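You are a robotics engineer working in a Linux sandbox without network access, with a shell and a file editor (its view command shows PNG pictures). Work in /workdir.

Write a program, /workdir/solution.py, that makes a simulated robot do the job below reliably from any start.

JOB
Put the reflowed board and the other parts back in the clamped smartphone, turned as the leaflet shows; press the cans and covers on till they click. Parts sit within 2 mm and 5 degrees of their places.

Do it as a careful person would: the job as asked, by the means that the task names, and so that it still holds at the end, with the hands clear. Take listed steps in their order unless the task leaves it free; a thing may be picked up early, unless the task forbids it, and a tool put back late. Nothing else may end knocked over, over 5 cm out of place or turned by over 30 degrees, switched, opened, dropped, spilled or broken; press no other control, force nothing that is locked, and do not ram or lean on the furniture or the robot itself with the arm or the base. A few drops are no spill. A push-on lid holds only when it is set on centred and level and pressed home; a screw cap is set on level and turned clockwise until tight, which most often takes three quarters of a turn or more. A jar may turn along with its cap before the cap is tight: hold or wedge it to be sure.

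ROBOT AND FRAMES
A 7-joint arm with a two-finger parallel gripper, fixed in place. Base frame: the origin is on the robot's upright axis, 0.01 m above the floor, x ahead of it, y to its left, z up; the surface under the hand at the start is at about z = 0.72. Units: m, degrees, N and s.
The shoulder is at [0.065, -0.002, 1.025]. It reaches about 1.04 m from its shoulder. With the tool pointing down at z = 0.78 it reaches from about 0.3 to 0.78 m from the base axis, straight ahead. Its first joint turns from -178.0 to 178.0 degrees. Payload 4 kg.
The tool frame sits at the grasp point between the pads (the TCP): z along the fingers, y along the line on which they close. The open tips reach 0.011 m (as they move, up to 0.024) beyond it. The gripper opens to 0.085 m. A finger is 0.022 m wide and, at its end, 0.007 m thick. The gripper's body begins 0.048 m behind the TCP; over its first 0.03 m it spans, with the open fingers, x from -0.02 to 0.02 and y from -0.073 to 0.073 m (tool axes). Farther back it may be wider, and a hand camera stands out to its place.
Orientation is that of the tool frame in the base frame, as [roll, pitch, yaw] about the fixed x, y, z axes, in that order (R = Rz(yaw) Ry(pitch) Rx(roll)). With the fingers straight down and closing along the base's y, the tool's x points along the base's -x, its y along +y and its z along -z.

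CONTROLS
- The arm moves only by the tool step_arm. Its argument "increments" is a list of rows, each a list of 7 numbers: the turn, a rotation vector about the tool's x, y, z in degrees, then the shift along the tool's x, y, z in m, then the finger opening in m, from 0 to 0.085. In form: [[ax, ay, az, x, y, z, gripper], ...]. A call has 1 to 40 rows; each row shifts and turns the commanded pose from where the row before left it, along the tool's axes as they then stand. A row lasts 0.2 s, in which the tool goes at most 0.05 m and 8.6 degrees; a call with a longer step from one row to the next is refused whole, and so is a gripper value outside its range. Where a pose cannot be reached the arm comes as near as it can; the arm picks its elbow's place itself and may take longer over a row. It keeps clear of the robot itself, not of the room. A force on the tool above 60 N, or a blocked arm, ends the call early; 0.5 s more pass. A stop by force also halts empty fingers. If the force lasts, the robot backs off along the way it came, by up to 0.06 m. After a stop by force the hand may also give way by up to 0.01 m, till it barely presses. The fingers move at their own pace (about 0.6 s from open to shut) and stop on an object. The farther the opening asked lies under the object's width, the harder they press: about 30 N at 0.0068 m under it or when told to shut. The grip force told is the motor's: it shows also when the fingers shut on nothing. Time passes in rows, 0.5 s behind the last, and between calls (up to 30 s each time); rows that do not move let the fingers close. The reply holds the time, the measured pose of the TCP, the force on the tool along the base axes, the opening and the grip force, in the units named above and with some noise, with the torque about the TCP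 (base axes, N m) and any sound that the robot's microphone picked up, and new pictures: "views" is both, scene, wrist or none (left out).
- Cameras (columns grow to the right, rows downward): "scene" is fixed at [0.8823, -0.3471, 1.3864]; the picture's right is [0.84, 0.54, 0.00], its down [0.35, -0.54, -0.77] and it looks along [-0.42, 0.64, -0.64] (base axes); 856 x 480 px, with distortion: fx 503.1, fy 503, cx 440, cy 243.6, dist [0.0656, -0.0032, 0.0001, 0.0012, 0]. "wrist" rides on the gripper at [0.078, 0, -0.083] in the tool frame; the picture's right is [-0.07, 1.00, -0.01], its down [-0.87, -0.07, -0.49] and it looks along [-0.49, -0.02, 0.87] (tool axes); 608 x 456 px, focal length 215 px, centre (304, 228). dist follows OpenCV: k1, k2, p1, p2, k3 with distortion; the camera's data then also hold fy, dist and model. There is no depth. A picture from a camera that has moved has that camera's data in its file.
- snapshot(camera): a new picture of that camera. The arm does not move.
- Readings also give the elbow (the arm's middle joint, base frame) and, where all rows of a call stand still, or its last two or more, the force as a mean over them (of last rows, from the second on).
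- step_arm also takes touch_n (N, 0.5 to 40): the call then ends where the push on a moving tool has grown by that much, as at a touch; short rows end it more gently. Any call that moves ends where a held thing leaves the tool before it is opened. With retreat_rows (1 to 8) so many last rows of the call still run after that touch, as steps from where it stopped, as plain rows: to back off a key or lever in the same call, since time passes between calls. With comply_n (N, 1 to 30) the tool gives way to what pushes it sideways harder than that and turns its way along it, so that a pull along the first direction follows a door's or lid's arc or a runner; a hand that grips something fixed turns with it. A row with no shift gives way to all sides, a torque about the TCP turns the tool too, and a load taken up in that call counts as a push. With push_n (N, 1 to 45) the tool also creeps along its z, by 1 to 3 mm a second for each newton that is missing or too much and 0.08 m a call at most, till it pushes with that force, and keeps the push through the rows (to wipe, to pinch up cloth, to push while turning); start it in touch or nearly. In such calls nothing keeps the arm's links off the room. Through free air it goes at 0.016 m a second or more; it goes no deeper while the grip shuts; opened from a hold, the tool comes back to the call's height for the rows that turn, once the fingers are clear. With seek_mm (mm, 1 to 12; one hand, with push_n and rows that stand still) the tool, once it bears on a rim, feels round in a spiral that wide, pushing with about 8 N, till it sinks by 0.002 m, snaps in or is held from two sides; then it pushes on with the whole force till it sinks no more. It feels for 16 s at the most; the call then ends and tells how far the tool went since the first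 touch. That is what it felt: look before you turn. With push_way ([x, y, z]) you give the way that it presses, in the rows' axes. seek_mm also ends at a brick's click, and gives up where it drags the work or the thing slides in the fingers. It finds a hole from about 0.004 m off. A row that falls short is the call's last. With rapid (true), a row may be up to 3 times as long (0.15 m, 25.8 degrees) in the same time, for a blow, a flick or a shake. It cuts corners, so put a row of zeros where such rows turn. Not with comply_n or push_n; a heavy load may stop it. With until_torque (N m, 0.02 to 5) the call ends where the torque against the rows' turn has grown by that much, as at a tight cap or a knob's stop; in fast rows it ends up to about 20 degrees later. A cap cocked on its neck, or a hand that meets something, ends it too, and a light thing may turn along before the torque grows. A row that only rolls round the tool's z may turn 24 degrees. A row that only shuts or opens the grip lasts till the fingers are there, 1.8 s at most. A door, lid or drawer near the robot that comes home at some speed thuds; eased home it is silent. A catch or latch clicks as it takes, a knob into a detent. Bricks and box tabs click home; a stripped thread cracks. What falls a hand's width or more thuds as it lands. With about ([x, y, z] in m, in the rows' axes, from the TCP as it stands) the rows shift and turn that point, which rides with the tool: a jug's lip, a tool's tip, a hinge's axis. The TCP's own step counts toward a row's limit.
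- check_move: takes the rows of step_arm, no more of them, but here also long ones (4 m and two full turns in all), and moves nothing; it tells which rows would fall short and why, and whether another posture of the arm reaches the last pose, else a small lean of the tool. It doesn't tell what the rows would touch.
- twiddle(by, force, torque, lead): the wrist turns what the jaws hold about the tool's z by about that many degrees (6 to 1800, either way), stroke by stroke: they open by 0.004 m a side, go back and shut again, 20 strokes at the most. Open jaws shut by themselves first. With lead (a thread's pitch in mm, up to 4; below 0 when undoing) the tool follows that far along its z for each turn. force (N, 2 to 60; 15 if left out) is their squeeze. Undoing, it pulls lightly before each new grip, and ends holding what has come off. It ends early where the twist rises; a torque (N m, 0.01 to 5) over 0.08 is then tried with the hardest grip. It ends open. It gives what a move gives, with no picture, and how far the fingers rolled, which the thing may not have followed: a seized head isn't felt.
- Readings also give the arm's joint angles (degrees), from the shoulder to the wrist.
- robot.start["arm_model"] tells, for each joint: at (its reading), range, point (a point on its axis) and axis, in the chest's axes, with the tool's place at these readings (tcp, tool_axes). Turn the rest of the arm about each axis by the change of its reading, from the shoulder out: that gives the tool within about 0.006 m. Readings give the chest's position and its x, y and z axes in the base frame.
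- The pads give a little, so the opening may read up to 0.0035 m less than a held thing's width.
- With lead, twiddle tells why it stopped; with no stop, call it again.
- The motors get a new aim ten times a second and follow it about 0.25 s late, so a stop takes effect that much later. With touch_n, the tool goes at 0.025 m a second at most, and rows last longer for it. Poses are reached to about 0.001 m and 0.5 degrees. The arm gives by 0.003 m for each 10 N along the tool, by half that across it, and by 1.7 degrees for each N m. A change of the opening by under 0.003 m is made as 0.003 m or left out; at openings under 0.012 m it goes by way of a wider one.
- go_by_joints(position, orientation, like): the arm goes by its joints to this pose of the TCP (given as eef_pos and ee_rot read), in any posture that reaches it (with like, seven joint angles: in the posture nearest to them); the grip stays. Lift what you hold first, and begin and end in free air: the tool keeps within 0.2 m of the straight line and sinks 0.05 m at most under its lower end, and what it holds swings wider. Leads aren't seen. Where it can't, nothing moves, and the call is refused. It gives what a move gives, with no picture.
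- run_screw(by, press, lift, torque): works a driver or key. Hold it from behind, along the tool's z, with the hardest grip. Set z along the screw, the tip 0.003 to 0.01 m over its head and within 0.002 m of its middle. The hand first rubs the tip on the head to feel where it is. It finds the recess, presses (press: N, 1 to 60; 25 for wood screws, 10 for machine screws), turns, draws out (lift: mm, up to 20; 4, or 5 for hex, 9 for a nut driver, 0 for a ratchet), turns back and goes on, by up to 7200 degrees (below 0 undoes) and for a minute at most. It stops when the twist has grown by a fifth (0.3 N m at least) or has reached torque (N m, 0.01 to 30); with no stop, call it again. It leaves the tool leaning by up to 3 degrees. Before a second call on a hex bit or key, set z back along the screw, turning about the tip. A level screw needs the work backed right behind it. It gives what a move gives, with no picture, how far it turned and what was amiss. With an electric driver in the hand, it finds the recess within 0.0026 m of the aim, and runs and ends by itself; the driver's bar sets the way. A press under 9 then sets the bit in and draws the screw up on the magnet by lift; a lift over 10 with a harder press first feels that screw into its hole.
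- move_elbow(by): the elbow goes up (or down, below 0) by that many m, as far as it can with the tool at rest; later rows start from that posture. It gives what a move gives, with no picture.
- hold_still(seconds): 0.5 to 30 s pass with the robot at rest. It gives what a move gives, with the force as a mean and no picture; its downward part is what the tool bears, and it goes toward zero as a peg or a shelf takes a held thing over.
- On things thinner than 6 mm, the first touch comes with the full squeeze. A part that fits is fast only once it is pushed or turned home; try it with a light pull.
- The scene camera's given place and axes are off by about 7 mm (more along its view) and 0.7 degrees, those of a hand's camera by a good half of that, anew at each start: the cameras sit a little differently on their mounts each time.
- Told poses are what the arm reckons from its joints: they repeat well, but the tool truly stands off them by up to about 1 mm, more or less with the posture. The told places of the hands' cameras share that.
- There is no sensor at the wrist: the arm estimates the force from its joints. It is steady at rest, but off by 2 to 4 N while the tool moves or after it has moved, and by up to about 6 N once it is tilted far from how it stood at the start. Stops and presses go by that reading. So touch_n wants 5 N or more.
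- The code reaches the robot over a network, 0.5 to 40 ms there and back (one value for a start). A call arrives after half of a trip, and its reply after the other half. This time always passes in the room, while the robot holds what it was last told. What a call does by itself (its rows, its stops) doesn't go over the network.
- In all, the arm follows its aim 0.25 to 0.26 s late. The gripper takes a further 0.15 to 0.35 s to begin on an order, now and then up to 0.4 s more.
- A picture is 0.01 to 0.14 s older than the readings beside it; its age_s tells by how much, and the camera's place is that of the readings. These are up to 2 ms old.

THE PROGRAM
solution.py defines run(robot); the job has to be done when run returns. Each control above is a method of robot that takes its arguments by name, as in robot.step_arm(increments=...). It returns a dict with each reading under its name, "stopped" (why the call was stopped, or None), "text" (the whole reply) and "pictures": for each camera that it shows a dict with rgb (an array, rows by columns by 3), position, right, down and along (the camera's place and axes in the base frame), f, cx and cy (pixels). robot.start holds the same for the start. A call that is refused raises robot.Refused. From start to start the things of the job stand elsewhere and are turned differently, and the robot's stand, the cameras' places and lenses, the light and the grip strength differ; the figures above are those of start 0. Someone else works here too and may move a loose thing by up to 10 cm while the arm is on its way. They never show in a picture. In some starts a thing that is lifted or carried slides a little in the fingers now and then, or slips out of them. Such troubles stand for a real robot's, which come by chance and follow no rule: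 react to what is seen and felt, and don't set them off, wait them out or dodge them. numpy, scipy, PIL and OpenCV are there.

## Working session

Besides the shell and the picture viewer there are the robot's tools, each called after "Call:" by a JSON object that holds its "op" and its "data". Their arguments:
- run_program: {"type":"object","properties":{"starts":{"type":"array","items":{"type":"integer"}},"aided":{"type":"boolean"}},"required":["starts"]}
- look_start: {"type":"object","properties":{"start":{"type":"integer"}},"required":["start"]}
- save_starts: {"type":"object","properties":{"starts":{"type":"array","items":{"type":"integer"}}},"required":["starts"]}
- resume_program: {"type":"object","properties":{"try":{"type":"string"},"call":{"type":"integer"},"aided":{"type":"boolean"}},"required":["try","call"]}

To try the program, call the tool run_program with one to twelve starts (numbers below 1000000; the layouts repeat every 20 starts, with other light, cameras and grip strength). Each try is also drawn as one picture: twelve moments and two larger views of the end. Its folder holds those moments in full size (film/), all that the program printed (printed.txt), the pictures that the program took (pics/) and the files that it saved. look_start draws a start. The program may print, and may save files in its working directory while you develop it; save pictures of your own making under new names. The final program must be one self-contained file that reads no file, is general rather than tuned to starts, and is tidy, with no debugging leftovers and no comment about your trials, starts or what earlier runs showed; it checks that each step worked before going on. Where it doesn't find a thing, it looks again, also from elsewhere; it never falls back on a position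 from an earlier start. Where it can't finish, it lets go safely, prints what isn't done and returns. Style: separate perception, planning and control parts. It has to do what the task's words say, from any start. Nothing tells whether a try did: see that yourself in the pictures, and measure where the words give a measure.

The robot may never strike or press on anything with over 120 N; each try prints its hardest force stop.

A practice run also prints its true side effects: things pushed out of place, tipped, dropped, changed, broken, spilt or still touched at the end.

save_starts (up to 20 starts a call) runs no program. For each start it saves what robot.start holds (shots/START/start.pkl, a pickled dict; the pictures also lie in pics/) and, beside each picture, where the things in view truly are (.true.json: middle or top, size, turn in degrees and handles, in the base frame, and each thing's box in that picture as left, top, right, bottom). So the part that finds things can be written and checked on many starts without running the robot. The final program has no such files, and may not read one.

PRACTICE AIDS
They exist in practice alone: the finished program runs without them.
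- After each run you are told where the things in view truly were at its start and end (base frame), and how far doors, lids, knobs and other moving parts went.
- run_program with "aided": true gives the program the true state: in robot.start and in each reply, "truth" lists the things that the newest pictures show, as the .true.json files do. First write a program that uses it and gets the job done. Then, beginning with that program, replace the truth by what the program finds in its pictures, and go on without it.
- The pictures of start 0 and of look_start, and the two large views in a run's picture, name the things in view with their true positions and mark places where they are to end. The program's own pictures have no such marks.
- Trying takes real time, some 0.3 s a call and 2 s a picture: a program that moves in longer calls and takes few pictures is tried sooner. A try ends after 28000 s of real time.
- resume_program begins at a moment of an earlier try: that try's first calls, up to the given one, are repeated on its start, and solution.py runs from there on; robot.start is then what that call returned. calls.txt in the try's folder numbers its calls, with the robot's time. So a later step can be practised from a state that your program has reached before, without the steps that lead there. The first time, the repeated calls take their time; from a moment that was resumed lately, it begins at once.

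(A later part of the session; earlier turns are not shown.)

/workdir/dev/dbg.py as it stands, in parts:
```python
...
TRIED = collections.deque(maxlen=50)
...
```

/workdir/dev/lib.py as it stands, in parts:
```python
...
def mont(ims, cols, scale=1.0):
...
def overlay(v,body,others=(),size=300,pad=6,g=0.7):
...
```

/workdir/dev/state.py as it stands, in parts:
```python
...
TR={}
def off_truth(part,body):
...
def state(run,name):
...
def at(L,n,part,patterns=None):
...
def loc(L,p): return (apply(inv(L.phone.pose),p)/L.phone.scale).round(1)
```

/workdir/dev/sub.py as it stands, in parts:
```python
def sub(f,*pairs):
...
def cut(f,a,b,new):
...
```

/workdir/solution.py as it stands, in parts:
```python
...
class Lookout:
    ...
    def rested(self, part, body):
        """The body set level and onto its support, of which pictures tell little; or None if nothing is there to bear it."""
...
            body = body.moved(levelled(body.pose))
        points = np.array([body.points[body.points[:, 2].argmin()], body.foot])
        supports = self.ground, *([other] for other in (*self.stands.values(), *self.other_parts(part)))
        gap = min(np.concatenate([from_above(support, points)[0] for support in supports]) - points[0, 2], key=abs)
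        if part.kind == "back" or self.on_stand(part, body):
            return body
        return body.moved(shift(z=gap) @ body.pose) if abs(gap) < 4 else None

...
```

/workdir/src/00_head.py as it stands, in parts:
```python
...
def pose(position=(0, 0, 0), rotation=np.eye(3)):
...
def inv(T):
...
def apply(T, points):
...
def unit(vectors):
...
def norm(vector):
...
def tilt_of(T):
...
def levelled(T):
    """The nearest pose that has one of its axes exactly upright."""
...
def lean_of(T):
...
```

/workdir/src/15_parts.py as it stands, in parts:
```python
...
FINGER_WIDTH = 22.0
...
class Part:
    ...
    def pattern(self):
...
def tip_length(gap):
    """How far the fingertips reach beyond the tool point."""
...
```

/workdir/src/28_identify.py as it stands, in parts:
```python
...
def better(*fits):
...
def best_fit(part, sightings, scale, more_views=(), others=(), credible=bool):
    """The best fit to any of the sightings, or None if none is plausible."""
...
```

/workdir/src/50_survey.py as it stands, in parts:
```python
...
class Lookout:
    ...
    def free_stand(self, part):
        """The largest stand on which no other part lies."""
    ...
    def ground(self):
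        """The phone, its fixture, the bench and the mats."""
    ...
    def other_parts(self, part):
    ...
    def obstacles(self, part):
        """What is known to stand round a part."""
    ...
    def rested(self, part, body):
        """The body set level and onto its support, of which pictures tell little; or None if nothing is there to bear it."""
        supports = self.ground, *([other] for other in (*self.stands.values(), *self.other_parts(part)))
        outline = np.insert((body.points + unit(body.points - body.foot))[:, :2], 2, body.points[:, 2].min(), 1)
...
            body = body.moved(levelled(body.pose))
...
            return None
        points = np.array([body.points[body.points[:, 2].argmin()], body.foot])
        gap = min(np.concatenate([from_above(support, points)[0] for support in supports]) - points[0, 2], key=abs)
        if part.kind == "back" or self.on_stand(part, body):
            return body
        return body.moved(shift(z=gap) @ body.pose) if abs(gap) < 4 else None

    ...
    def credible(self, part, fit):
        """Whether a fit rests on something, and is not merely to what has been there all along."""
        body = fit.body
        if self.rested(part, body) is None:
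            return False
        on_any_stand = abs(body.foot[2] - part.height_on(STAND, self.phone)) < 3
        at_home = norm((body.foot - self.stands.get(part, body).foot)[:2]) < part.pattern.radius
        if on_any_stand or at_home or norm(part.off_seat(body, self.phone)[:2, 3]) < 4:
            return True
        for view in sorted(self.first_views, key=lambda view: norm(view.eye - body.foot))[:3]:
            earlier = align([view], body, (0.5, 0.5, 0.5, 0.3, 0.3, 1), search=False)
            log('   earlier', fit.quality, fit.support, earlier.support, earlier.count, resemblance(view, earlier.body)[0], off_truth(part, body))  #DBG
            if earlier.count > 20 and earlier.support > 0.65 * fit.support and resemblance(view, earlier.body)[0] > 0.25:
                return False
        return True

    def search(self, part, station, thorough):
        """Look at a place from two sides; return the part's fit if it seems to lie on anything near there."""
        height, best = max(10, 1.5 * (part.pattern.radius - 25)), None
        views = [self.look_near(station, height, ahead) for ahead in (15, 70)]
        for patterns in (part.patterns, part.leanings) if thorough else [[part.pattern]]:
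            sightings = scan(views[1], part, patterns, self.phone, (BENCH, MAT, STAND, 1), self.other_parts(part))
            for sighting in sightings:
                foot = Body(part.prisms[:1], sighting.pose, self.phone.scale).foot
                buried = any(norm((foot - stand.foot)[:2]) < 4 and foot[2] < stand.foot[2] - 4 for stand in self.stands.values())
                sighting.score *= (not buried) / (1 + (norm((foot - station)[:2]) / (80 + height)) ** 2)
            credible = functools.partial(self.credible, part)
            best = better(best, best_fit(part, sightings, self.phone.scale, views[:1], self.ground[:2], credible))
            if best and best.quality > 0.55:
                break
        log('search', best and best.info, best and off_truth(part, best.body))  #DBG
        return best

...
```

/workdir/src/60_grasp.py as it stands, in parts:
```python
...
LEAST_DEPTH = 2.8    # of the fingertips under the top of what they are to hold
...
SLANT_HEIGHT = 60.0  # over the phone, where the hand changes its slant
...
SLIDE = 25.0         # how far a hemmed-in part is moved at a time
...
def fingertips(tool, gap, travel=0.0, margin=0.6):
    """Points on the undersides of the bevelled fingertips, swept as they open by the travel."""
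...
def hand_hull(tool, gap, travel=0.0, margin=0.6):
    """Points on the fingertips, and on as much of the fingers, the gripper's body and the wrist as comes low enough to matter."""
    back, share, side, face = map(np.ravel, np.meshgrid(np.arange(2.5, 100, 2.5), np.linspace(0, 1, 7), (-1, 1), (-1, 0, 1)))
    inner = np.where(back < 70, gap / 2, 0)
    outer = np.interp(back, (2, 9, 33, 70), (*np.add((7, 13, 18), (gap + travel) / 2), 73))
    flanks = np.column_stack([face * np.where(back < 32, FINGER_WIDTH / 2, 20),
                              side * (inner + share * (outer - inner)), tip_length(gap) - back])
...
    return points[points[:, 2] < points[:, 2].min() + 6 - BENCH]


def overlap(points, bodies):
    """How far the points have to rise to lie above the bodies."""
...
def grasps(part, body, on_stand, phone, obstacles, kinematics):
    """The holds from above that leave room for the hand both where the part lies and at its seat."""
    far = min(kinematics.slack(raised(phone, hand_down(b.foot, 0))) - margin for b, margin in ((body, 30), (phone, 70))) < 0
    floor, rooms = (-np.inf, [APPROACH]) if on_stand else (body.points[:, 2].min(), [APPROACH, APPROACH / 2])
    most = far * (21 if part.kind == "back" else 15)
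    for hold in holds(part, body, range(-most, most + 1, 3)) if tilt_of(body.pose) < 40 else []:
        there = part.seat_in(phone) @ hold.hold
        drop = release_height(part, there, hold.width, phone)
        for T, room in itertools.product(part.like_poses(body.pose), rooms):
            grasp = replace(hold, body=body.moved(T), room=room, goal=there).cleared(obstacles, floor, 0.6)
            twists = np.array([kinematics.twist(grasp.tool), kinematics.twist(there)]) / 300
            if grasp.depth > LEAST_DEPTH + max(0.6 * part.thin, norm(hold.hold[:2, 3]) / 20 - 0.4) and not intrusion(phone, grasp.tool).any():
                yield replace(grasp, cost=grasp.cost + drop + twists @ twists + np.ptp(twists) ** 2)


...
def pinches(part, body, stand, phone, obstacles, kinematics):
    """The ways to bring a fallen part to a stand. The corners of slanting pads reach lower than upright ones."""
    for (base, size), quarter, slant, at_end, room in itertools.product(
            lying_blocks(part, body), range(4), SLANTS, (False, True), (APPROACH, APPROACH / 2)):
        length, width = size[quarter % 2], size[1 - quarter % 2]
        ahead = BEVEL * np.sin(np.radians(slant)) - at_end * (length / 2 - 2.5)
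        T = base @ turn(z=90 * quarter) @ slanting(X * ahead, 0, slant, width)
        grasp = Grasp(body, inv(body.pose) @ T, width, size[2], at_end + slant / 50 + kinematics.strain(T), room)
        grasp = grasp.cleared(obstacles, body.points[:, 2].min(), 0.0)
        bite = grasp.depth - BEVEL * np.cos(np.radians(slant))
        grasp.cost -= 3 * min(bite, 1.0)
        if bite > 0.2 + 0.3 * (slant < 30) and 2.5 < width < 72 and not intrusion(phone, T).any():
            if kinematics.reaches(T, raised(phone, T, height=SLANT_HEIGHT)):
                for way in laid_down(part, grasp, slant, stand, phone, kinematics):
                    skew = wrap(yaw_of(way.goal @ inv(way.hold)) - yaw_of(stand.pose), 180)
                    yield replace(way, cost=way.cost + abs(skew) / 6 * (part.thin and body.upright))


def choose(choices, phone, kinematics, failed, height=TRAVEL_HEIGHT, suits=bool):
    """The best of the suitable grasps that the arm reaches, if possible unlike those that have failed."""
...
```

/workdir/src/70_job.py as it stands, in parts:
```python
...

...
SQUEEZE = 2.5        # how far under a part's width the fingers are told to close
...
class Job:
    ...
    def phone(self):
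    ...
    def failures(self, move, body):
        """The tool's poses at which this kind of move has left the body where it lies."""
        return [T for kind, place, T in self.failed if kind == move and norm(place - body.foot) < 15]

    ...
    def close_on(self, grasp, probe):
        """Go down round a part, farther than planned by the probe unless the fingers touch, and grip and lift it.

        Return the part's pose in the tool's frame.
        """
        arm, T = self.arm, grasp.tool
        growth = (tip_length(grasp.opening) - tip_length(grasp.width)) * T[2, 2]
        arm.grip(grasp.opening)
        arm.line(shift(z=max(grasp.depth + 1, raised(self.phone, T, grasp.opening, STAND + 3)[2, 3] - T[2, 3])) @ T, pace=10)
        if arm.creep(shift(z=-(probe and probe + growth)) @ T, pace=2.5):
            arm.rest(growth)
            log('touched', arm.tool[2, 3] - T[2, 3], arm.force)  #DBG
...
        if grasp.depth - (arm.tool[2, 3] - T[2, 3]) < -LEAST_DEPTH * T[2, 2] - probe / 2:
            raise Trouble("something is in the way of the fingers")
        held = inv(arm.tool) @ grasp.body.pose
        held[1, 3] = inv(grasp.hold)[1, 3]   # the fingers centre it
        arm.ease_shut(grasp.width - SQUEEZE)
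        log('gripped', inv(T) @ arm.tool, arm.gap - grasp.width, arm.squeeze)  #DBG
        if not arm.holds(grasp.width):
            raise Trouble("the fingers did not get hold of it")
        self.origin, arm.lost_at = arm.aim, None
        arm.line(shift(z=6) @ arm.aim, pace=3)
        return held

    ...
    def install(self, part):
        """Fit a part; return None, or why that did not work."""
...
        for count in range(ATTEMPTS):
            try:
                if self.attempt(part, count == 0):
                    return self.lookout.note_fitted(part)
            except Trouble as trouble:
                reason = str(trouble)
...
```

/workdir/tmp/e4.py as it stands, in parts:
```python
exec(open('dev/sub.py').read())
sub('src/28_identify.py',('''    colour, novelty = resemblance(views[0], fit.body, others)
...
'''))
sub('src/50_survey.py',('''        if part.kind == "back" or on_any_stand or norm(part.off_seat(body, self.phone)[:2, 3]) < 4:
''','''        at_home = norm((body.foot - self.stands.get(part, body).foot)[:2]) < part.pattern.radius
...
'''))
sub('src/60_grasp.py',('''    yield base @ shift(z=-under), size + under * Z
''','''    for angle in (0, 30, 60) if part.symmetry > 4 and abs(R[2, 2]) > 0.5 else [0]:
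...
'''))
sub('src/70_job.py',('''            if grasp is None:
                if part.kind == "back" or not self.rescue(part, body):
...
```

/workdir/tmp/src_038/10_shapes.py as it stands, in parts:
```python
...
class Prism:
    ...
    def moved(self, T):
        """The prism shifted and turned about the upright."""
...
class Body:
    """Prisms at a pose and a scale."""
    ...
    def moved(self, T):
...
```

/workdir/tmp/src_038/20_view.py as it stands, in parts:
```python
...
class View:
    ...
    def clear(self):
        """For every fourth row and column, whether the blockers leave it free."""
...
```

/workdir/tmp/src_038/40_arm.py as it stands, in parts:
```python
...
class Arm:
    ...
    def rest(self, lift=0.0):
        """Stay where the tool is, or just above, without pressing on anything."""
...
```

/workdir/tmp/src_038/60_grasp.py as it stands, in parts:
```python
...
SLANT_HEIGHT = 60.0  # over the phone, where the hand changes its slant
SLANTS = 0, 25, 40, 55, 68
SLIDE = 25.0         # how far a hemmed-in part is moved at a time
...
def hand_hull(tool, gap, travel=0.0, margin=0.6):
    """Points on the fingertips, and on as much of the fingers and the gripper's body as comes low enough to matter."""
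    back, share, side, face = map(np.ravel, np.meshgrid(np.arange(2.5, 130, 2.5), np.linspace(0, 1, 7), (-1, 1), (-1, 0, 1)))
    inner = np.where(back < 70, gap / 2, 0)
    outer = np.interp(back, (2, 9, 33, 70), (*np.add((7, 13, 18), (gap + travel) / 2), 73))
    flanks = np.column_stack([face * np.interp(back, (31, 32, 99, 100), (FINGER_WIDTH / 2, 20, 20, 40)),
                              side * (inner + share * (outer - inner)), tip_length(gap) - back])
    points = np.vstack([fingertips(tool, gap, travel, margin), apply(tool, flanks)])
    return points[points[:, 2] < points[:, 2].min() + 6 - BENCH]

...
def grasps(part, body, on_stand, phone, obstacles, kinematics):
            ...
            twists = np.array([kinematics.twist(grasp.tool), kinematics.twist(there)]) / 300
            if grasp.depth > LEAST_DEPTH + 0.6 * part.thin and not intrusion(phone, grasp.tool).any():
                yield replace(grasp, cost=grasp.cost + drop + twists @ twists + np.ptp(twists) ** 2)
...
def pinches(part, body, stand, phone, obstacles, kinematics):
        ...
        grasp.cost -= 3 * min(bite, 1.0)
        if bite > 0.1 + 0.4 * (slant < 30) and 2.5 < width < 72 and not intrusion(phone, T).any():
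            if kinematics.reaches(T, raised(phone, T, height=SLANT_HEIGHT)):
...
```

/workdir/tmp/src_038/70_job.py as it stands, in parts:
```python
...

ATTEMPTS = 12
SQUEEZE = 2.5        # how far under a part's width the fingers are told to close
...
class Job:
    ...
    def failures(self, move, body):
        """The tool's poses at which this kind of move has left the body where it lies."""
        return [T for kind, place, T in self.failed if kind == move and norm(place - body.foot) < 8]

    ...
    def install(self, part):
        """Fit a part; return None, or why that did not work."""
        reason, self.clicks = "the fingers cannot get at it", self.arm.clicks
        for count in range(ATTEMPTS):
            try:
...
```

View /workdir/tmp/k114.png

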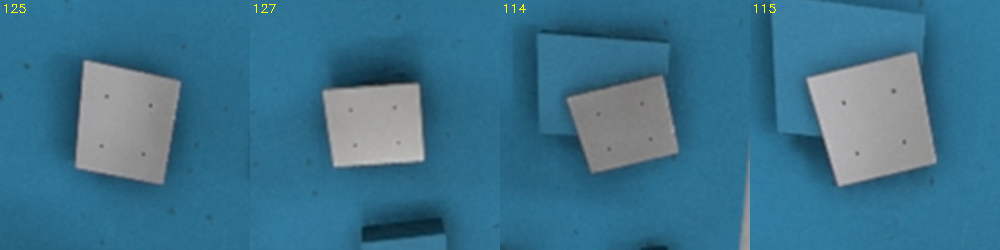

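```bash
cd /workdir && cat > tmp/e5.py <<'EOF'
exec(open('dev/sub.py').read())
sub('src/60_grasp.py',('SLANTS = 0, 25, 40, 55, 68','SLANTS = 0, 25, 40, 55, 63, 68'),
('np.arange(2.5, 130, 2.5), np.linspace(0, 1, 7)','np.arange(2.5, 100, 2.5), np.linspace(0, 1, 7)'),
('np.interp(back, (31, 32, 99, 100), (FINGER_WIDTH / 2, 20, 20, 40))','np.where(back < 32, FINGER_WIDTH / 2, 20)'),
("as much of the fingers and the gripper's body as","as much of the fingers, the gripper's body and the wrist as"),
('''    points = np.vstack([fingertips(tool, gap, travel, margin), apply(tool, flanks)])
''','''    back, angle = map(np.ravel, np.meshgrid(np.arange(100, 200, 5), np.radians(np.arange(0, 360, 5))))
    radius = np.interp(back, (100, 125), (40, 58.5))
    wrist = np.column_stack([radius * np.cos(angle), radius * np.sin(angle), tip_length(gap) - back])
    points = np.vstack([fingertips(tool, gap, travel, margin), apply(tool, flanks), apply(tool, wrist)])
'''),
('if bite > 0.1 + 0.4 * (slant < 30)','if bite > 0.2 + 0.3 * (slant < 30)'),
('''            if grasp.depth > LEAST_DEPTH + 0.6 * part.thin and''','''            if grasp.depth > LEAST_DEPTH + max(0.6 * part.thin, norm(hold.hold[:2, 3]) / 20 - 0.4) and'''))
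sub('src/70_job.py',('ATTEMPTS = 12','ATTEMPTS = 20'),('norm(place - body.foot) < 8','norm(place - body.foot) < 15'),
('''        if grasp.depth - (arm.tool''','''        beneath = grasp.body.points[:, 2].min() - fingertips(arm.tool, grasp.width, margin=0)[:, 2].min()
        if probe and beneath > 1.7:   # beyond an edge they would close on what the part lies on
            arm.rest(beneath - 0.5)
        if grasp.depth - (arm.tool'''),
('''        reason, self.clicks = "the fingers cannot get at it", self.arm.clicks
''','''        reason, self.failed, self.clicks = "the fingers cannot get at it", [], self.arm.clicks
'''))
sub('src/50_survey.py',('''        if lean_of(body.pose) < (1.4 if body.upright else 2.2) * part.blur:
            body = body.moved(levelled(body.pose))
        points = np.array([body.points[body.points[:, 2].argmin()], body.foot])
        supports = self.ground, *([other] for other in (*self.stands.values(), *self.other_parts(part)))
''','''        supports = self.ground, *([other] for other in (*self.stands.values(), *self.other_parts(part)))
        outline = np.insert((body.points + unit(body.points - body.foot))[:, :2], 2, body.points[:, 2].min(), 1)
        propped = part.kind == "back" or overlap(outline, itertools.chain(*supports)) > 1
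        if lean_of(body.pose) < (1.4 if body.upright else 2.2) * part.blur + 8 * (not propped):
            body = body.moved(levelled(body.pose))
        elif not propped:
            return None
        points = np.array([body.points[body.points[:, 2].argmin()], body.foot])
'''))
cut('src/50_survey.py','''        outline = np.insert((body.points + unit(body.points - body.foot))[:, :2], 2, body.points[:, 2].min(), 1)
        propped = overlap''','''            return False
        on_any''','''        if self.rested(part, body) is None:
''')
EOF
python tmp/e5.py; cat > tmp/h1.py <<'EOF'
exec(open('/workdir/dev/state.py').read())
for run,name,ns in (('039_start62','tray',(395,445,485)),('039_start62','lower',(257,289,329)),('039_start79','large',(65,75,85)),('039_start79','lower',(472,)),('039_start85','port',(217,)),('039_start79','port',(327,337,357))):
  L,p=state(run,name); K=L.K
  for n in ns:
    f=at(L,n,p)
    if not f: print(name,n,'not found'); continue
    b=L.places[p]=L.rested(p,f.body) or f.body; O=L.obstacles(p); st=L.stands[p] if b.upright else L.free_stand(p); t0=time.time()
    others=[o for o in O if o is not st]
    g=choose(pinches(p,b,st,L.phone,O,K),L.phone,K,[],60,lambda g:overlap(hand_hull(g.goal,g.width,6),others)<0)
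    print(name,n,loc(L,b.foot),round(f.quality,2),round(tilt_of(b.pose)),g and f'{180-tilt_of(g.tool):.0f}>{180-tilt_of(g.goal):.0f} d{g.depth:.1f} t{tilt_of(g.goal@inv(g.hold)):.0f}',round(time.time()-t0,1))
EOF
export OMP_NUM_THREADS=1; python tmp/h1.py
```

```text
tray 395 [ 67.2 -61.  -28.5] 0.83 0 63>63 d1.6 t0 1.0
tray 445 [ 88.7 -26.  -28.5] 0.8 0 63>63 d1.4 t0 1.1
tray 485 [ 99.7  -7.3 -28.5] 0.8 0 40>40 d2.7 t0 1.2
lower 257 [-71.  -69.7 -29. ] 0.72 180 63>42 d3.1 t75 1.0
lower 289 [-75.9 -85.9 -29. ] 0.74 180 63>42 d3.1 t75 1.3
lower 329 [188.3  68.  -16.2] 0.7 180 68>42 d3.1 t70 1.9
large 65 [-188.8   59.7  -23.5] 0.61 180 55>55 d1.9 t180 0.4
large 75 [-154.4   57.2  -15.6] 0.82 180 68>42 d1.9 t70 0.9
large 85 [-153.    57.1  -15.6] 0.96 0 68>68 d1.9 t0 0.8
lower 472 [154.1  80.5 -16.2] 0.69 172 8>0 d4.5 t180 1.0
port 217 [-47.8 -46.9 -21. ] 0.88 0 63>63 d1.9 t0 1.3
port 327 [-150.4   57.6  -15.6] 0.6 180 68>42 d3.3 t70 1.8
port 337 [-137.4   44.4  -23.5] 0.33 180 55>55 d3.3 t180 0.7
port 357 not found
```

```bash
cd /workdir && cat > tmp/h2.py <<'EOF'
exec(open('/workdir/dev/state.py').read())
ims=[]
L,p=state('039_start79','large'); T=np.array([[0.14,0.93,0.34,379.5],[0.35,-0.36,0.86,532.6],[0.93,0,-0.38,773.5],[0,0,0,1]]); T[:3,:3]=Rotation.from_matrix(T[:3,:3]).as_matrix()
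print('overlap at the touch',overlap(hand_hull(T,39.6),L.obstacles(p)))
L,p=state('039_start79','port')
for n in 337,357,359:
    TRIED.clear()
    f=at(L,n,p); t=TR.get(p.name)
    if not t: continue
    print(n,f and (round(f.quality,2),round(off_truth(p,f.body))),[(round(q,2),round(off_truth(p,x.body)),round(tilt_of(x.body.pose)),x.info[:5].round(2).tolist()) for q,x in sorted([x for x in TRIED if off_truth(p,x[1].body)<6],key=lambda x:-x[1].support)[:4]].__repr__().replace('np.float64',''))
    b=min(TRIED,key=lambda x:max(3,off_truth(p,x[1].body))-x[1].support)[1].body
    if off_truth(p,b)>5: b=b.moved(pose(1000*np.array(t['centre'])))
    ims+=[overlay(v,b,size=200,pad=14) for v in L.V]
cv2.imwrite('tmp/k115.png',mont(ims,6))
EOF
export OMP_NUM_THREADS=1; python tmp/h2.py
```

```text
overlap at the touch -1.3863597759718687
337 (np.float64(0.33), 1) [((0.36), 2, 159, [0.44, 0.56, 132.0, 0.64, 0.52]), ((0.35), 2, 162, [0.42, 0.56, 132.0, 0.63, 0.5]), ((0.38), 1, 141, [0.49, 0.54, 182.0, 0.71, 0.65]), ((0.37), 1, 141, [0.48, 0.54, 182.0, 0.71, 0.65])]
357 None [(0.0, 1, 179, [0.38, 0.34, 132.0, 0.72, 0.62]), (0.0, 2, 179, [0.34, 0.33, 132.0, 0.69, 0.58]), (0.0, 1, 179, [0.3, 0.2, 132.0, 0.65, 0.5])]
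359 None []
```

View /workdir/tmp/k115.png

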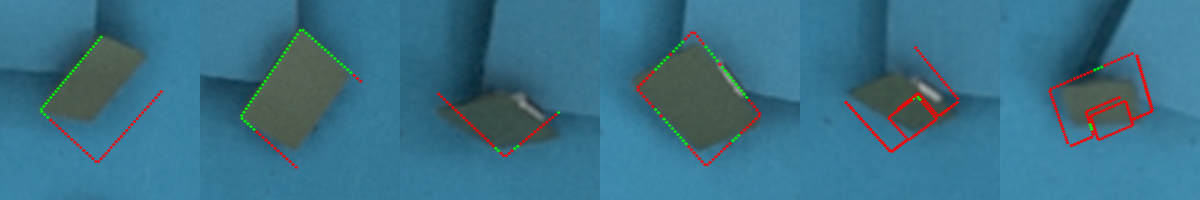

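```bash
cd /workdir && cat > tmp/e6.py <<'EOF'
exec(open('dev/sub.py').read())
sub('src/60_grasp.py',('(40, 58.5)','(40, 60)'))
cut('src/50_survey.py','''            credible = functools''','''            if best and best.quality > 0.55''','''            sightings.sort(key=lambda sighting: -sighting.score)
            borne = (sighting for sighting in sightings if self.rested(part, Body(part.prisms, sighting.pose, scale)))
            credible = functools.partial(self.credible, part)
            best = better(best, best_fit(part, itertools.islice(borne, 24), scale, views[:1], self.ground[:2], credible))
''')
sub('src/50_survey.py',('height, best = max(10, 1.5 * (part.pattern.radius - 25)), None','height, scale, best = max(10, 1.5 * (part.pattern.radius - 25)), self.phone.scale, None'),
('sighting.pose, self.phone.scale).foot','sighting.pose, scale).foot'))
EOF
python tmp/e6.py; export OMP_NUM_THREADS=1; sed -i 's/k115/k116/' tmp/h2.py; python tmp/h2.py; mv tmp/sr_*.pk tmp/old/; (ls runs | grep -E '^0(33|38|39)' | xargs -P2 -n1 python tmp/sr.py) > tmp/sr.out 2>&1 &
sleep 540; cd /workdir; ls tmp/sr_*.pk | wc -l; python tmp/sr2.py | cut -c1-2000; head -5 tmp/sr.out
```

```text
overlap at the touch -1.0517124299403804
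337 (np.float64(0.38), 108) [((0.33), 1, 179, [0.43, 0.51, 132.0, 0.69, 0.6]), ((0.32), 1, 157, [0.46, 0.49, 107.0, 0.72, 0.66]), ((0.31), 1, 157, [0.46, 0.47, 107.0, 0.73, 0.68]), (0.0, 1, 160, [0.44, 0.44, 132.0, 0.68, 0.58])]
357 None [(0.0, 2, 179, [0.34, 0.33, 132.0, 0.69, 0.58]), (0.0, 1, 158, [0.42, 0.3, 132.0, 0.71, 0.61]), (0.0, 1, 157, [0.42, 0.27, 132.0, 0.7, 0.6]), (0.0, 1, 141, [0.43, 0.23, 170.0, 0.71, 0.61])]
359 (np.float64(0.3), 63) []
Still running in the background as job /tmp/bash_jobs.1000/110cc869a5cd (pid 12693).
```

```bash
cd /workdir && tail -8 /tmp/bash_jobs.1000/110cc869a5cd/stdout | cut -c1-1500 | tail -7; pgrep -fa sr.py | head -3; ls tmp/sr_*.pk | wc -l
```

```text
7
232
true 348 ratio pct [0.   0.   0.   0.05 0.15 0.23 0.49] rejected 0
false 61 ratio pct [0.   0.   0.08 0.27 0.71 0.97 1.34] rejected 15
FALSE 62#61 large q0.52 [12,86,0] t92; 62#63 large q0.45 [12,88,-19] t121; 70#214 coin  q0.53 [9,-95,-25] t90; 70#216 coin  q0.43 [3,-95,-25] t90; 76#116 coin  q0.51 [-9,-64,-1] t176; 76#162 coin  q0.44 [-134,25,-17] t175; 76#164 coin  q0.51 [-133,25,-16] t177; 76#166 coin  q0.42 [-60,-59,-28] t88; 76#168 coin  q0.50 [-61,-60,-28] t89; 76#188 coin  q0.56 [-58,-61,-32] t86; 76#190 coin  q0.63 [-54,-55,-32] t87; 62#319 lower q0.74 [-82,-108,-31] t174;
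MISSED 70#214 coin  t180 q0.53; 70#216 coin  t180 q0.43; 70#242 coin  t180 q0.42; 76#116 coin  t171 q0.51;
WEAK 68#108 selfi t0/1 q0.45; 70#111 port  t66/63 q0.45; 70#178 coin  t180/178 q0.47; 76#108 coin  t180/177 q0.49; 76#130 coin  t170/175 q0.50; 79#108 port  t0/7 q0.43; 79#110 port  t0/6 q0.49;
12704 xargs -P2 -n1 python tmp/sr.py
7
```

```bash
cd /workdir && pkill -f "xargs -P2 -n1 python tmp/sr.py"; pkill -f "tmp/sr.py"; sed -i 's/np.interp(back, (100, 125), (40, 60))/np.interp(back, (100, 110, 125), (40, 53, 60))/' src/60_grasp.py && grep -n "radius = np.interp" src/60_grasp.py && ./exp.sh
```

```text
58:    radius = np.interp(back, (100, 110, 125), (40, 53, 60))
```

Call:
{"op": "run_program", "data": {"starts": [116,100,101,102,103,104,105,106,108,109,113,115], "aided": true}}

```text
start 116: the program ran to its end; ended at 1243 s after 976 calls; force stops 0; side effects: none; picture: runs/041_start116/film.png
truly, at the start (base frame, m): reflowed main board middle [0.47, 0.444, 0.749], turned -63.0 degrees; main camera middle [0.426, 0.401, 0.75], turned 151.0 degrees; wide camera middle [0.397, 0.446, 0.75], turned 129.0 degrees; macro camera middle [0.371, 0.482, 0.75], turned 100.0 degrees; earpiece middle [0.298, 0.494, 0.749], turned -47.0 degrees; audio jack middle [0.355, 0.415, 0.749], turned -172.0 degrees; loudspeaker middle [0.381, 0.372, 0.749], turned -64.0 degrees; port board middle [0.329, 0.342, 0.749], turned 151.0 degrees; phone battery middle [0.729, 0.281, 0.749], turned 148.0 degrees; card tray middle [0.61, 0.145, 0.748], turned 147.0 degrees; large shield can middle [0.435, 0.498, 0.747], turned 131.0 degrees; small shield can middle [0.399, 0.549, 0.747], turned -153.0 degrees; board cover middle [0.665, 0.204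, 0.746], turned -33.0 degrees; lower cover middle [0.276, 0.412, 0.746], turned -49.0 degrees; back cover middle [0.827, 0.093, 0.741], turned -14.0 degrees; blue parts board middle [0.357, 0.444, 0.74], turned -55.0 degrees
truly, at the end (base frame, m): back cover middle [0.552, 0.32, 0.765], turned -43.0 degrees; blue parts board middle [0.359, 0.443, 0.74], turned -56.0 degrees; blue parts board middle [0.719, 0.187, 0.74], turned -39.0 degrees; leaflet middle [0.747, 0.504, 0.871], turned -43.0 degrees

start 100: the program ran to its end; ended at 1047 s after 853 calls; force stops 0; side effects: none; picture: runs/041_start100/film.png
truly, at the start (base frame, m): reflowed main board middle [0.435, 0.513, 0.736], turned -33.0 degrees; main camera middle [0.365, 0.483, 0.738], turned 130.0 degrees; wide camera middle [0.407, 0.455, 0.737], turned -39.0 degrees; macro camera middle [0.288, 0.477, 0.737], turned -34.0 degrees; earpiece middle [0.244, 0.507, 0.736], turned -30.0 degrees; audio jack middle [0.33, 0.443, 0.737], turned -140.0 degrees; loudspeaker middle [0.377, 0.407, 0.737], turned 145.0 degrees; port board middle [0.325, 0.357, 0.736], turned -27.0 degrees; phone battery middle [0.697, 0.306, 0.737], turned 150.0 degrees; card tray middle [0.565, 0.169, 0.735], turned 111.0 degrees; large shield can middle [0.383, 0.555, 0.734], turned 147.0 degrees; small shield can middle [0.331, 0.596, 0.734], turned -126.0 degrees; board cover middle [0.624, 0.228, 0.734], turned 122.0 degrees; lower cover middle [0.248, 0.416, 0.734], turned -25.0 degrees; back cover middle [0.764, 0.104, 0.728], turned 131.0 degrees; blue parts board middle [0.321, 0.475, 0.727], turned -38.0 degrees
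truly, at the end (base frame, m): card tray middle [0.58, 0.376, 0.747], turned -39.0 degrees; back cover middle [0.538, 0.36, 0.754], turned -39.0 degrees; blue parts board middle [0.683, 0.202, 0.727], turned -44.0 degrees; blue parts board middle [0.321, 0.475, 0.727], turned -38.0 degrees; leaflet middle [0.715, 0.555, 0.86], turned -42.0 degrees

start 101: the program ran to its end; ended at 1019 s after 853 calls; force stops 0; side effects: none; picture: runs/041_start101/film.png
truly, at the start (base frame, m): reflowed main board middle [0.648, 0.274, 0.753], turned 61.0 degrees; main camera middle [0.587, 0.263, 0.754], turned -89.0 degrees; wide camera middle [0.589, 0.315, 0.754], turned -99.0 degrees; earpiece middle [0.535, 0.311, 0.753], turned 88.0 degrees; audio jack middle [0.54, 0.413, 0.753], turned 34.0 degrees; loudspeaker middle [0.535, 0.267, 0.753], turned -78.0 degrees; port board middle [0.475, 0.277, 0.753], turned -76.0 degrees; phone battery middle [0.675, -0.024, 0.753], turned -98.0 degrees; card tray middle [0.504, -0.032, 0.752], turned -82.0 degrees; large shield can middle [0.648, 0.334, 0.751], turned 93.0 degrees; small shield can middle [0.65, 0.395, 0.751], turned 176.0 degrees; board cover middle [0.575, -0.029, 0.75], turned 89.0 degrees; lower cover middle [0.473, 0.354, 0.75], turned 88.0 degrees; back cover middle [0.509, -0.294, 0.742], turned 70.0 degrees; blue parts board middle [0.604, -0.083, 0.745], turned -83.0 degrees; blue parts board middle [0.555, 0.337, 0.745], turned -92.0 degrees
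truly, at the end (base frame, m): card tray middle [0.641, 0.071, 0.763], turned -92.0 degrees; back cover middle [0.606, 0.093, 0.769], turned -92.0 degrees; blue parts board middle [0.606, -0.083, 0.745], turned -83.0 degrees; blue parts board middle [0.555, 0.337, 0.745], turned -92.0 degrees; leaflet middle [0.88, 0.056, 0.88], turned -91.0 degrees

start 102: the program ran to its end; ended at 1323 s after 1054 calls; force stops 0; side effects: none; picture: runs/041_start102/film.png
truly, at the start (base frame, m): reflowed main board middle [0.468, 0.378, 0.752], turned -25.0 degrees; main camera middle [0.437, 0.313, 0.753], turned 131.0 degrees; wide camera middle [0.401, 0.349, 0.753], turned -32.0 degrees; earpiece middle [0.286, 0.371, 0.752], turned -31.0 degrees; audio jack middle [0.365, 0.305, 0.752], turned 47.0 degrees; loudspeaker middle [0.41, 0.269, 0.752], turned -60.0 degrees; port board middle [0.355, 0.222, 0.752], turned 137.0 degrees; phone battery middle [0.741, 0.09, 0.752], turned 118.0 degrees; card tray middle [0.58, -0.003, 0.751], turned -73.0 degrees; large shield can middle [0.421, 0.413, 0.75], turned -33.0 degrees; small shield can middle [0.371, 0.454, 0.75], turned 54.0 degrees; board cover middle [0.656, 0.043, 0.749], turned 117.0 degrees; lower cover middle [0.287, 0.283, 0.749], turned 142.0 degrees; back cover middle [0.617, -0.122, 0.745], turned 10.0 degrees; blue parts board middle [0.358, 0.337, 0.743], turned -39.0 degrees
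truly, at the end (base frame, m): card tray middle [0.607, 0.202, 0.763], turned -51.0 degrees; back cover middle [0.564, 0.196, 0.769], turned -51.0 degrees; blue parts board middle [0.7, 0.003, 0.743], turned -58.0 degrees; blue parts board middle [0.358, 0.337, 0.743], turned -39.0 degrees; leaflet middle [0.696, 0.472, 0.861], turned -52.0 degrees

start 103: the program ran to its end; ended at 1162 s after 947 calls; force stops 0; side effects: none; picture: runs/041_start103/film.png
truly, at the start (base frame, m): reflowed main board middle [0.437, 0.51, 0.745], turned 101.0 degrees; main camera middle [0.408, 0.451, 0.746], turned 118.0 degrees; wide camera middle [0.294, 0.483, 0.746], turned 166.0 degrees; macro camera middle [0.33, 0.526, 0.746], turned -51.0 degrees; selfie camera middle [0.293, 0.563, 0.745], turned 137.0 degrees; earpiece middle [0.251, 0.519, 0.745], turned -46.0 degrees; audio jack middle [0.33, 0.447, 0.745], turned -139.0 degrees; loudspeaker middle [0.371, 0.413, 0.745], turned 154.0 degrees; port board middle [0.311, 0.367, 0.745], turned 149.0 degrees; phone battery middle [0.665, 0.319, 0.745], turned -12.0 degrees; card tray middle [0.568, 0.156, 0.744], turned 158.0 degrees; large shield can middle [0.393, 0.553, 0.743], turned 141.0 degrees; small shield can middle [0.346, 0.599, 0.743], turned 36.0 degrees; board cover middle [0.614, 0.226, 0.742], turned 172.0 degrees; lower cover middle [0.247, 0.432, 0.742], turned -44.0 degrees; back cover middle [0.609, 0.052, 0.736], turned 52.0 degrees
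truly, at the end (base frame, m): card tray middle [0.553, 0.377, 0.756], turned -40.0 degrees; back cover middle [0.512, 0.362, 0.762], turned -39.0 degrees; blue parts board middle [0.324, 0.481, 0.736], turned -44.0 degrees; blue parts board middle [0.673, 0.215, 0.736], turned -30.0 degrees; leaflet middle [0.654, 0.614, 0.859], turned -41.0 degrees

start 104: the program ran to its end; ended at 1281 s after 988 calls; force stops 0; side effects: none; picture: runs/041_start104/film.png
truly, at the start (base frame, m): reflowed main board middle [0.342, 0.415, 0.751], turned 117.0 degrees; main camera middle [0.268, 0.34, 0.752], turned -29.0 degrees; wide camera middle [0.279, 0.41, 0.752], turned -48.0 degrees; macro camera middle [0.247, 0.443, 0.752], turned 102.0 degrees; selfie camera middle [0.208, 0.413, 0.751], turned -62.0 degrees; earpiece middle [0.238, 0.377, 0.751], turned -50.0 degrees; coin motor middle [0.216, 0.482, 0.751], turned -26.0 degrees; audio jack middle [0.176, 0.447, 0.751], turned 50.0 degrees; loudspeaker middle [0.31, 0.375, 0.751], turned 110.0 degrees; port board middle [0.214, 0.308, 0.751], turned 122.0 degrees; phone battery middle [0.585, 0.157, 0.752], turned -22.0 degrees; card tray middle [0.452, 0.06, 0.75], turned -75.0 degrees; large shield can middle [0.305, 0.463, 0.749], turned -48.0 degrees; small shield can middle [0.268, 0.507, 0.749], turned -136.0 degrees; board cover middle [0.512, 0.098, 0.749], turned -73.0 degrees; lower cover middle [0.164, 0.371, 0.749], turned 138.0 degrees
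truly, at the end (base frame, m): card tray middle [0.484, 0.297, 0.761], turned -44.0 degrees; back cover middle [0.446, 0.286, 0.766], turned -44.0 degrees; blue parts board middle [0.556, 0.068, 0.743], turned -54.0 degrees; blue parts board middle [0.237, 0.405, 0.743], turned -51.0 degrees; leaflet middle [0.659, 0.438, 0.875], turned -44.0 degrees

start 105: the program ran to its end; ended at 1083 s after 863 calls; force stops 0; side effects: none; picture: runs/041_start105/film.png
truly, at the start (base frame, m): reflowed main board middle [0.544, 0.504, 0.751], turned 170.0 degrees; main camera middle [0.516, 0.455, 0.753], turned -59.0 degrees; wide camera middle [0.478, 0.487, 0.752], turned -34.0 degrees; macro camera middle [0.441, 0.519, 0.752], turned -49.0 degrees; earpiece middle [0.37, 0.511, 0.751], turned -33.0 degrees; audio jack middle [0.443, 0.447, 0.752], turned 45.0 degrees; loudspeaker middle [0.484, 0.417, 0.752], turned 147.0 degrees; port board middle [0.432, 0.374, 0.751], turned -179.0 degrees; phone battery middle [0.788, 0.184, 0.752], turned 104.0 degrees; card tray middle [0.616, 0.159, 0.75], turned -72.0 degrees; large shield can middle [0.498, 0.547, 0.749], turned -39.0 degrees; small shield can middle [0.453, 0.586, 0.749], turned -136.0 degrees; board cover middle [0.697, 0.166, 0.749], turned 101.0 degrees; lower cover middle [0.368, 0.428, 0.749], turned 143.0 degrees; back cover middle [0.796, 0.013, 0.744], turned 89.0 degrees; blue parts board middle [0.437, 0.477, 0.743], turned -41.0 degrees
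truly, at the end (base frame, m): card tray middle [0.65, 0.332, 0.762], turned -47.0 degrees; back cover middle [0.611, 0.323, 0.767], turned -47.0 degrees; leaflet middle [0.867, 0.451, 0.87], turned -49.0 degrees; blue parts board middle [0.437, 0.478, 0.743], turned -41.0 degrees; blue parts board middle [0.724, 0.119, 0.743], turned -78.0 degrees

start 106: the program ran to its end; ended at 1093 s after 922 calls; force stops 0; side effects: none; picture: runs/041_start106/film.png
truly, at the start (base frame, m): reflowed main board middle [0.454, 0.564, 0.75], turned -35.0 degrees; main camera middle [0.448, 0.505, 0.751], turned -56.0 degrees; wide camera middle [0.403, 0.526, 0.751], turned -180.0 degrees; earpiece middle [0.291, 0.524, 0.75], turned -10.0 degrees; audio jack middle [0.377, 0.48, 0.75], turned 60.0 degrees; loudspeaker middle [0.42, 0.461, 0.75], turned -9.0 degrees; port board middle [0.39, 0.404, 0.75], turned 1.0 degrees; phone battery middle [0.668, 0.276, 0.751], turned 155.0 degrees; card tray middle [0.532, 0.159, 0.749], turned -45.0 degrees; large shield can middle [0.405, 0.592, 0.748], turned 155.0 degrees; small shield can middle [0.35, 0.62, 0.748], turned 52.0 degrees; board cover middle [0.601, 0.209, 0.748], turned -61.0 degrees; lower cover middle [0.307, 0.442, 0.748], turned 154.0 degrees; back cover middle [0.684, 0.136, 0.747], turned 146.0 degrees; blue parts board middle [0.364, 0.509, 0.742], turned -26.0 degrees
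truly, at the end (base frame, m): back cover middle [0.543, 0.341, 0.766], turned -46.0 degrees; blue parts board middle [0.648, 0.185, 0.742], turned -44.0 degrees; blue parts board middle [0.364, 0.508, 0.742], turned -26.0 degrees; leaflet middle [0.789, 0.41, 0.865], turned -48.0 degrees

start 108: the program ran to its end; ended at 1356 s after 992 calls; force stops 0; side effects: none; picture: runs/041_start108/film.png
truly, at the start (base frame, m): reflowed main board middle [0.608, 0.009, 0.747], turned 76.0 degrees; main camera middle [0.554, -0.006, 0.749], turned -84.0 degrees; wide camera middle [0.496, 0.087, 0.748], turned -76.0 degrees; audio jack middle [0.497, 0.039, 0.748], turned 0.0 degrees; loudspeaker middle [0.502, -0.008, 0.748], turned -72.0 degrees; port board middle [0.439, -0.009, 0.747], turned 119.0 degrees; phone battery middle [0.554, -0.327, 0.748], turned 62.0 degrees; card tray middle [0.379, -0.299, 0.746], turned 69.0 degrees; large shield can middle [0.607, 0.07, 0.745], turned 95.0 degrees; small shield can middle [0.603, 0.13, 0.745], turned 1.0 degrees; board cover middle [0.459, -0.317, 0.745], turned -107.0 degrees; lower cover middle [0.431, 0.078, 0.745], turned 102.0 degrees; back cover middle [0.371, -0.418, 0.741], turned 1.0 degrees; blue parts board middle [0.515, 0.064, 0.739], turned -86.0 degrees
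truly, at the end (base frame, m): card tray middle [0.55, -0.17, 0.757], turned -86.0 degrees; back cover middle [0.514, -0.152, 0.763], turned -86.0 degrees; blue parts board middle [0.474, -0.37, 0.739], turned -95.0 degrees; blue parts board middle [0.515, 0.062, 0.739], turned -87.0 degrees; leaflet middle [0.78, -0.069, 0.857], turned -88.0 degrees

start 109: the program ran to its end; ended at 1326 s after 1053 calls; force stops 0; side effects: none; picture: runs/041_start109/film.png
truly, at the start (base frame, m): reflowed main board middle [0.66, 0.307, 0.747], turned 113.0 degrees; main camera middle [0.603, 0.278, 0.749], turned 73.0 degrees; wide camera middle [0.583, 0.376, 0.749], turned 113.0 degrees; earpiece middle [0.519, 0.419, 0.748], turned -71.0 degrees; audio jack middle [0.54, 0.317, 0.748], turned 7.0 degrees; loudspeaker middle [0.551, 0.267, 0.748], turned 93.0 degrees; port board middle [0.482, 0.259, 0.748], turned -74.0 degrees; phone battery middle [0.731, -0.039, 0.748], turned 106.0 degrees; card tray middle [0.538, -0.048, 0.747], turned -85.0 degrees; large shield can middle [0.652, 0.366, 0.745], turned 106.0 degrees; small shield can middle [0.639, 0.429, 0.745], turned 1.0 degrees; board cover middle [0.622, -0.05, 0.745], turned 72.0 degrees; lower cover middle [0.464, 0.353, 0.745], turned -75.0 degrees; back cover middle [0.685, -0.219, 0.741], turned 102.0 degrees; blue parts board middle [0.555, 0.346, 0.739], turned -79.0 degrees
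truly, at the end (base frame, m): back cover middle [0.654, 0.136, 0.765], turned -84.0 degrees; blue parts board middle [0.554, 0.348, 0.739], turned -78.0 degrees; blue parts board middle [0.647, -0.104, 0.739], turned -85.0 degrees; leaflet middle [0.933, 0.146, 0.862], turned -85.0 degrees

start 113: the program ran to its end; ended at 1057 s after 845 calls; force stops 0; side effects: none; picture: runs/041_start113/film.png
truly, at the start (base frame, m): reflowed main board middle [0.726, -0.028, 0.751], turned 110.0 degrees; main camera middle [0.665, -0.053, 0.752], turned 108.0 degrees; wide camera middle [0.655, -0.004, 0.752], turned -68.0 degrees; loudspeaker middle [0.615, -0.063, 0.751], turned -110.0 degrees; port board middle [0.546, -0.077, 0.751], turned 99.0 degrees; phone battery middle [0.645, -0.354, 0.752], turned 121.0 degrees; card tray middle [0.474, -0.388, 0.75], turned 86.0 degrees; large shield can middle [0.708, 0.036, 0.749], turned 109.0 degrees; small shield can middle [0.693, 0.097, 0.749], turned -160.0 degrees; board cover middle [0.555, -0.381, 0.749], turned -85.0 degrees; lower cover middle [0.526, 0.011, 0.749], turned 108.0 degrees; back cover middle [0.584, -0.588, 0.743], turned -153.0 degrees; blue parts board middle [0.615, 0.012, 0.743], turned -76.0 degrees
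truly, at the end (base frame, m): back cover middle [0.638, -0.222, 0.768], turned -95.0 degrees; blue parts board middle [0.582, -0.428, 0.743], turned -77.0 degrees; blue parts board middle [0.616, 0.01, 0.743], turned -77.0 degrees; leaflet middle [0.886, -0.319, 0.865], turned -87.0 degrees

start 115: the program ran to its end; ended at 1092 s after 888 calls; force stops 0; side effects: none; picture: runs/041_start115/film.png
truly, at the start (base frame, m): reflowed main board middle [0.608, 0.334, 0.741], turned 45.0 degrees; main camera middle [0.49, 0.353, 0.743], turned 66.0 degrees; wide camera middle [0.579, 0.431, 0.742], turned 67.0 degrees; macro camera middle [0.563, 0.386, 0.742], turned -150.0 degrees; audio jack middle [0.509, 0.405, 0.742], turned -25.0 degrees; loudspeaker middle [0.542, 0.335, 0.742], turned -123.0 degrees; port board middle [0.427, 0.387, 0.742], turned -77.0 degrees; phone battery middle [0.684, 0.03, 0.742], turned 109.0 degrees; card tray middle [0.493, 0.015, 0.74], turned 97.0 degrees; large shield can middle [0.629, 0.387, 0.739], turned 74.0 degrees; small shield can middle [0.651, 0.446, 0.739], turned 157.0 degrees; board cover middle [0.586, 0.016, 0.739], turned 81.0 degrees; lower cover middle [0.463, 0.47, 0.739], turned -115.0 degrees; back cover middle [0.646, -0.152, 0.734], turned -75.0 degrees
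truly, at the end (base frame, m): card tray middle [0.631, 0.164, 0.752], turned -91.0 degrees; back cover middle [0.595, 0.186, 0.758], turned -92.0 degrees; blue parts board middle [0.538, 0.422, 0.733], turned -111.0 degrees; blue parts board middle [0.603, -0.037, 0.733], turned -86.0 degrees; leaflet middle [0.879, 0.161, 0.859], turned -90.0 degrees
```

```bash
cd /workdir; cp -r src tmp/src_041; export OMP_NUM_THREADS=1; python dev/fin.py '041*' | cut -c1-260; python dev/st.py 041 | cut -c1-420; grep -h TROUBLE runs/041*/log.txt | cut -d' ' -f2- | sort | uniq -c
```

```text
! runs/041_start102 large shield can [-1.7 -0.3 -0.2 -0.2  0. ]
! runs/041_start109 macro camera [ 1.5  0.7 -0.1 -1.1  0. ]
! runs/041_start109 port board [ 1.5  1.1 -0.2 -0.1  0. ]
! runs/041_start109 lower cover [ 0.7  1.6  0.8 -0.1  0. ]
! runs/041_start109 back cover [ 1.5  1.   0.4 -0.1  0. ]
! runs/041_start113 large shield can [ 0.  -1.6  0.  -0.4  0. ]
! runs/041_start113 main camera [ 0.6 -1.5  0.4 -0.4  0. ]
! runs/041_start113 selfie camera [ 0.4 -1.6  0.4 -4.4  0. ]
! runs/041_start113 card tray [ 1.  -1.7 -1.4 -0.4  0. ]
reflowed mai mean [ 0.  -0.4 -0.2 -0.1  0. ] sd [0.7 0.5 0.5 0.2 0. ] max [1.3 1.3 1.  0.4 0. ]
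small shield mean [-0.  -0.4 -0.2  0.1  0. ] sd [0.7 0.4 0.4 0.4 0. ] max [1.3 1.3 0.9 0.8 0. ]
large shield mean [-0.1 -0.4 -0.2 -0.1  0. ] sd [0.7 0.5 0.4 0.2 0. ] max [1.7 1.6 0.9 0.4 0. ]
wide camera  mean [ 0.  -0.1 -0.2  0.1  0. ] sd [0.5 0.5 0.5 0.8 0. ] max [1.2 0.8 1.  1.6 0. ]
macro camera mean [-0.1 -0.  -0.2  0.2  0. ] sd [0.6 0.5 0.5 0.5 0. ] max [1.5 0.7 1.  1.1 0. ]
main camera  mean [-0.1 -0.4 -0.2  0.3  0. ] sd [0.8 0.6 0.5 0.6 0. ] max [1.5 1.5 1.  1.7 0. ]
selfie camer mean [-0.1 -0.2 -0.2 -0.3  0. ] sd [0.7 0.7 0.5 1.5 0. ] max [1.5 1.6 1.  4.4 0. ]
earpiece     mean [-0.  -0.3 -0.2 -0.1  0. ] sd [0.6 0.6 0.5 0.7 0. ] max [1.2 1.4 1.  1.8 0. ]
port board   mean [ 0.2 -0.  -0.2  0.   0. ] sd [0.5 0.5 0.5 0.4 0. ] max [1.5 1.1 0.9 0.8 0. ]
audio jack   mean [ 0.  -0.2 -0.2  0.   0. ] sd [0.6 0.6 0.5 0.3 0. ] max [1.1 1.2 0.9 0.7 0. ]
coin motor   mean [ 0.  -0.1 -0.2  0.   0. ] sd [0.4 0.6 0.5 0.  0. ] max [0.8 1.3 0.9 0.  0. ]
loudspeaker  mean [-0.  -0.1 -0.2 -0.3  0. ] sd [0.7 0.5 0.5 0.6 0. ] max [1.3 0.9 0.9 1.4 0. ]
phone batter mean [-0.1 -0.2 -0.2  0.1  0. ] sd [0.6 0.5 0.5 0.4 0. ] max [1.2 1.3 0.9 0.8 0. ]
lower cover  mean [0.1 0.1 0.2 0.3 0. ] sd [0.4 0.6 0.4 0.6 0. ] max [0.7 1.6 0.8 1.8 0. ]
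board cover  mean [-0.  -0.1  0.2 -0.1  0. ] sd [0.5 0.6 0.5 0.4 0. ] max [0.9 1.3 0.9 0.8 0. ]
card tray    mean [ 0.8 -0.4 -1.  -0.1  0. ] sd [0.5 0.5 0.3 0.2 0. ] max [1.4 1.7 1.6 0.4 0. ]
back cover   mean [ 0.  -0.2  0.1 -0.1  0. ] sd [0.7 0.6 0.3 0.3 0. ] max [1.5 1.4 0.7 0.7 0. ]
02 SELFIE CAMERA #131 @-200,43,-16 t0 q0.3 see2 grasp(d3.2) tch-0.4
03 CARD TRAY #120 @163,-114,-16 t0 q0.7 see3 grasp(d7.4)
04 AUDIO JACK #89 @-176,20,-16 t90 q0.7 see91 pinch0>68(t22,d6.5) tch-0.5|#99 @-175,18,-16 t0 q0.9 see1 grasp(d3.6) tch-0.1
08 LOUDSPEAKER #103 @? 6x q0.7 see178 err85 drag0|#119 @-71,-49,-29 t180 q0.7 see179 pinch63>19(t98,d4.2) tch-0.4|#129 @-150,109,-16 t0 q1.0 see5 grasp(d4.0) tch-0.9
09 REFLOWED MAIN BOARD #21 @-113,31,-23 t0 q0.8 see2 shove-0.4,26|#31 @-118,48,-23 t0 q0.8 see1 shove0.4,25|#41 @-110,28,-28 t12 q0.9 see11 pinch44>55(t0,d2.6) tch-0.5|#51 @-161,24,-15 t0 q0.7 see1 grasp(d6.1)
15 BACK COVER #125 @329,57,-28 t5 q0.9 see6 grasp(d6.2)
16 WIDE CAMERA #51 @-141,33,-15 t0 q0.8 see1 grasp(d4.5) tch-0.4
16 BACK COVER #143 @345,18,-29 t4 q1.0 see4 grasp(d5.3)
      1 TROUBLE it does not go into its slot
      2 TROUBLE it slipped out of the fingers
      1 TROUBLE something is in the way of the fingers
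```

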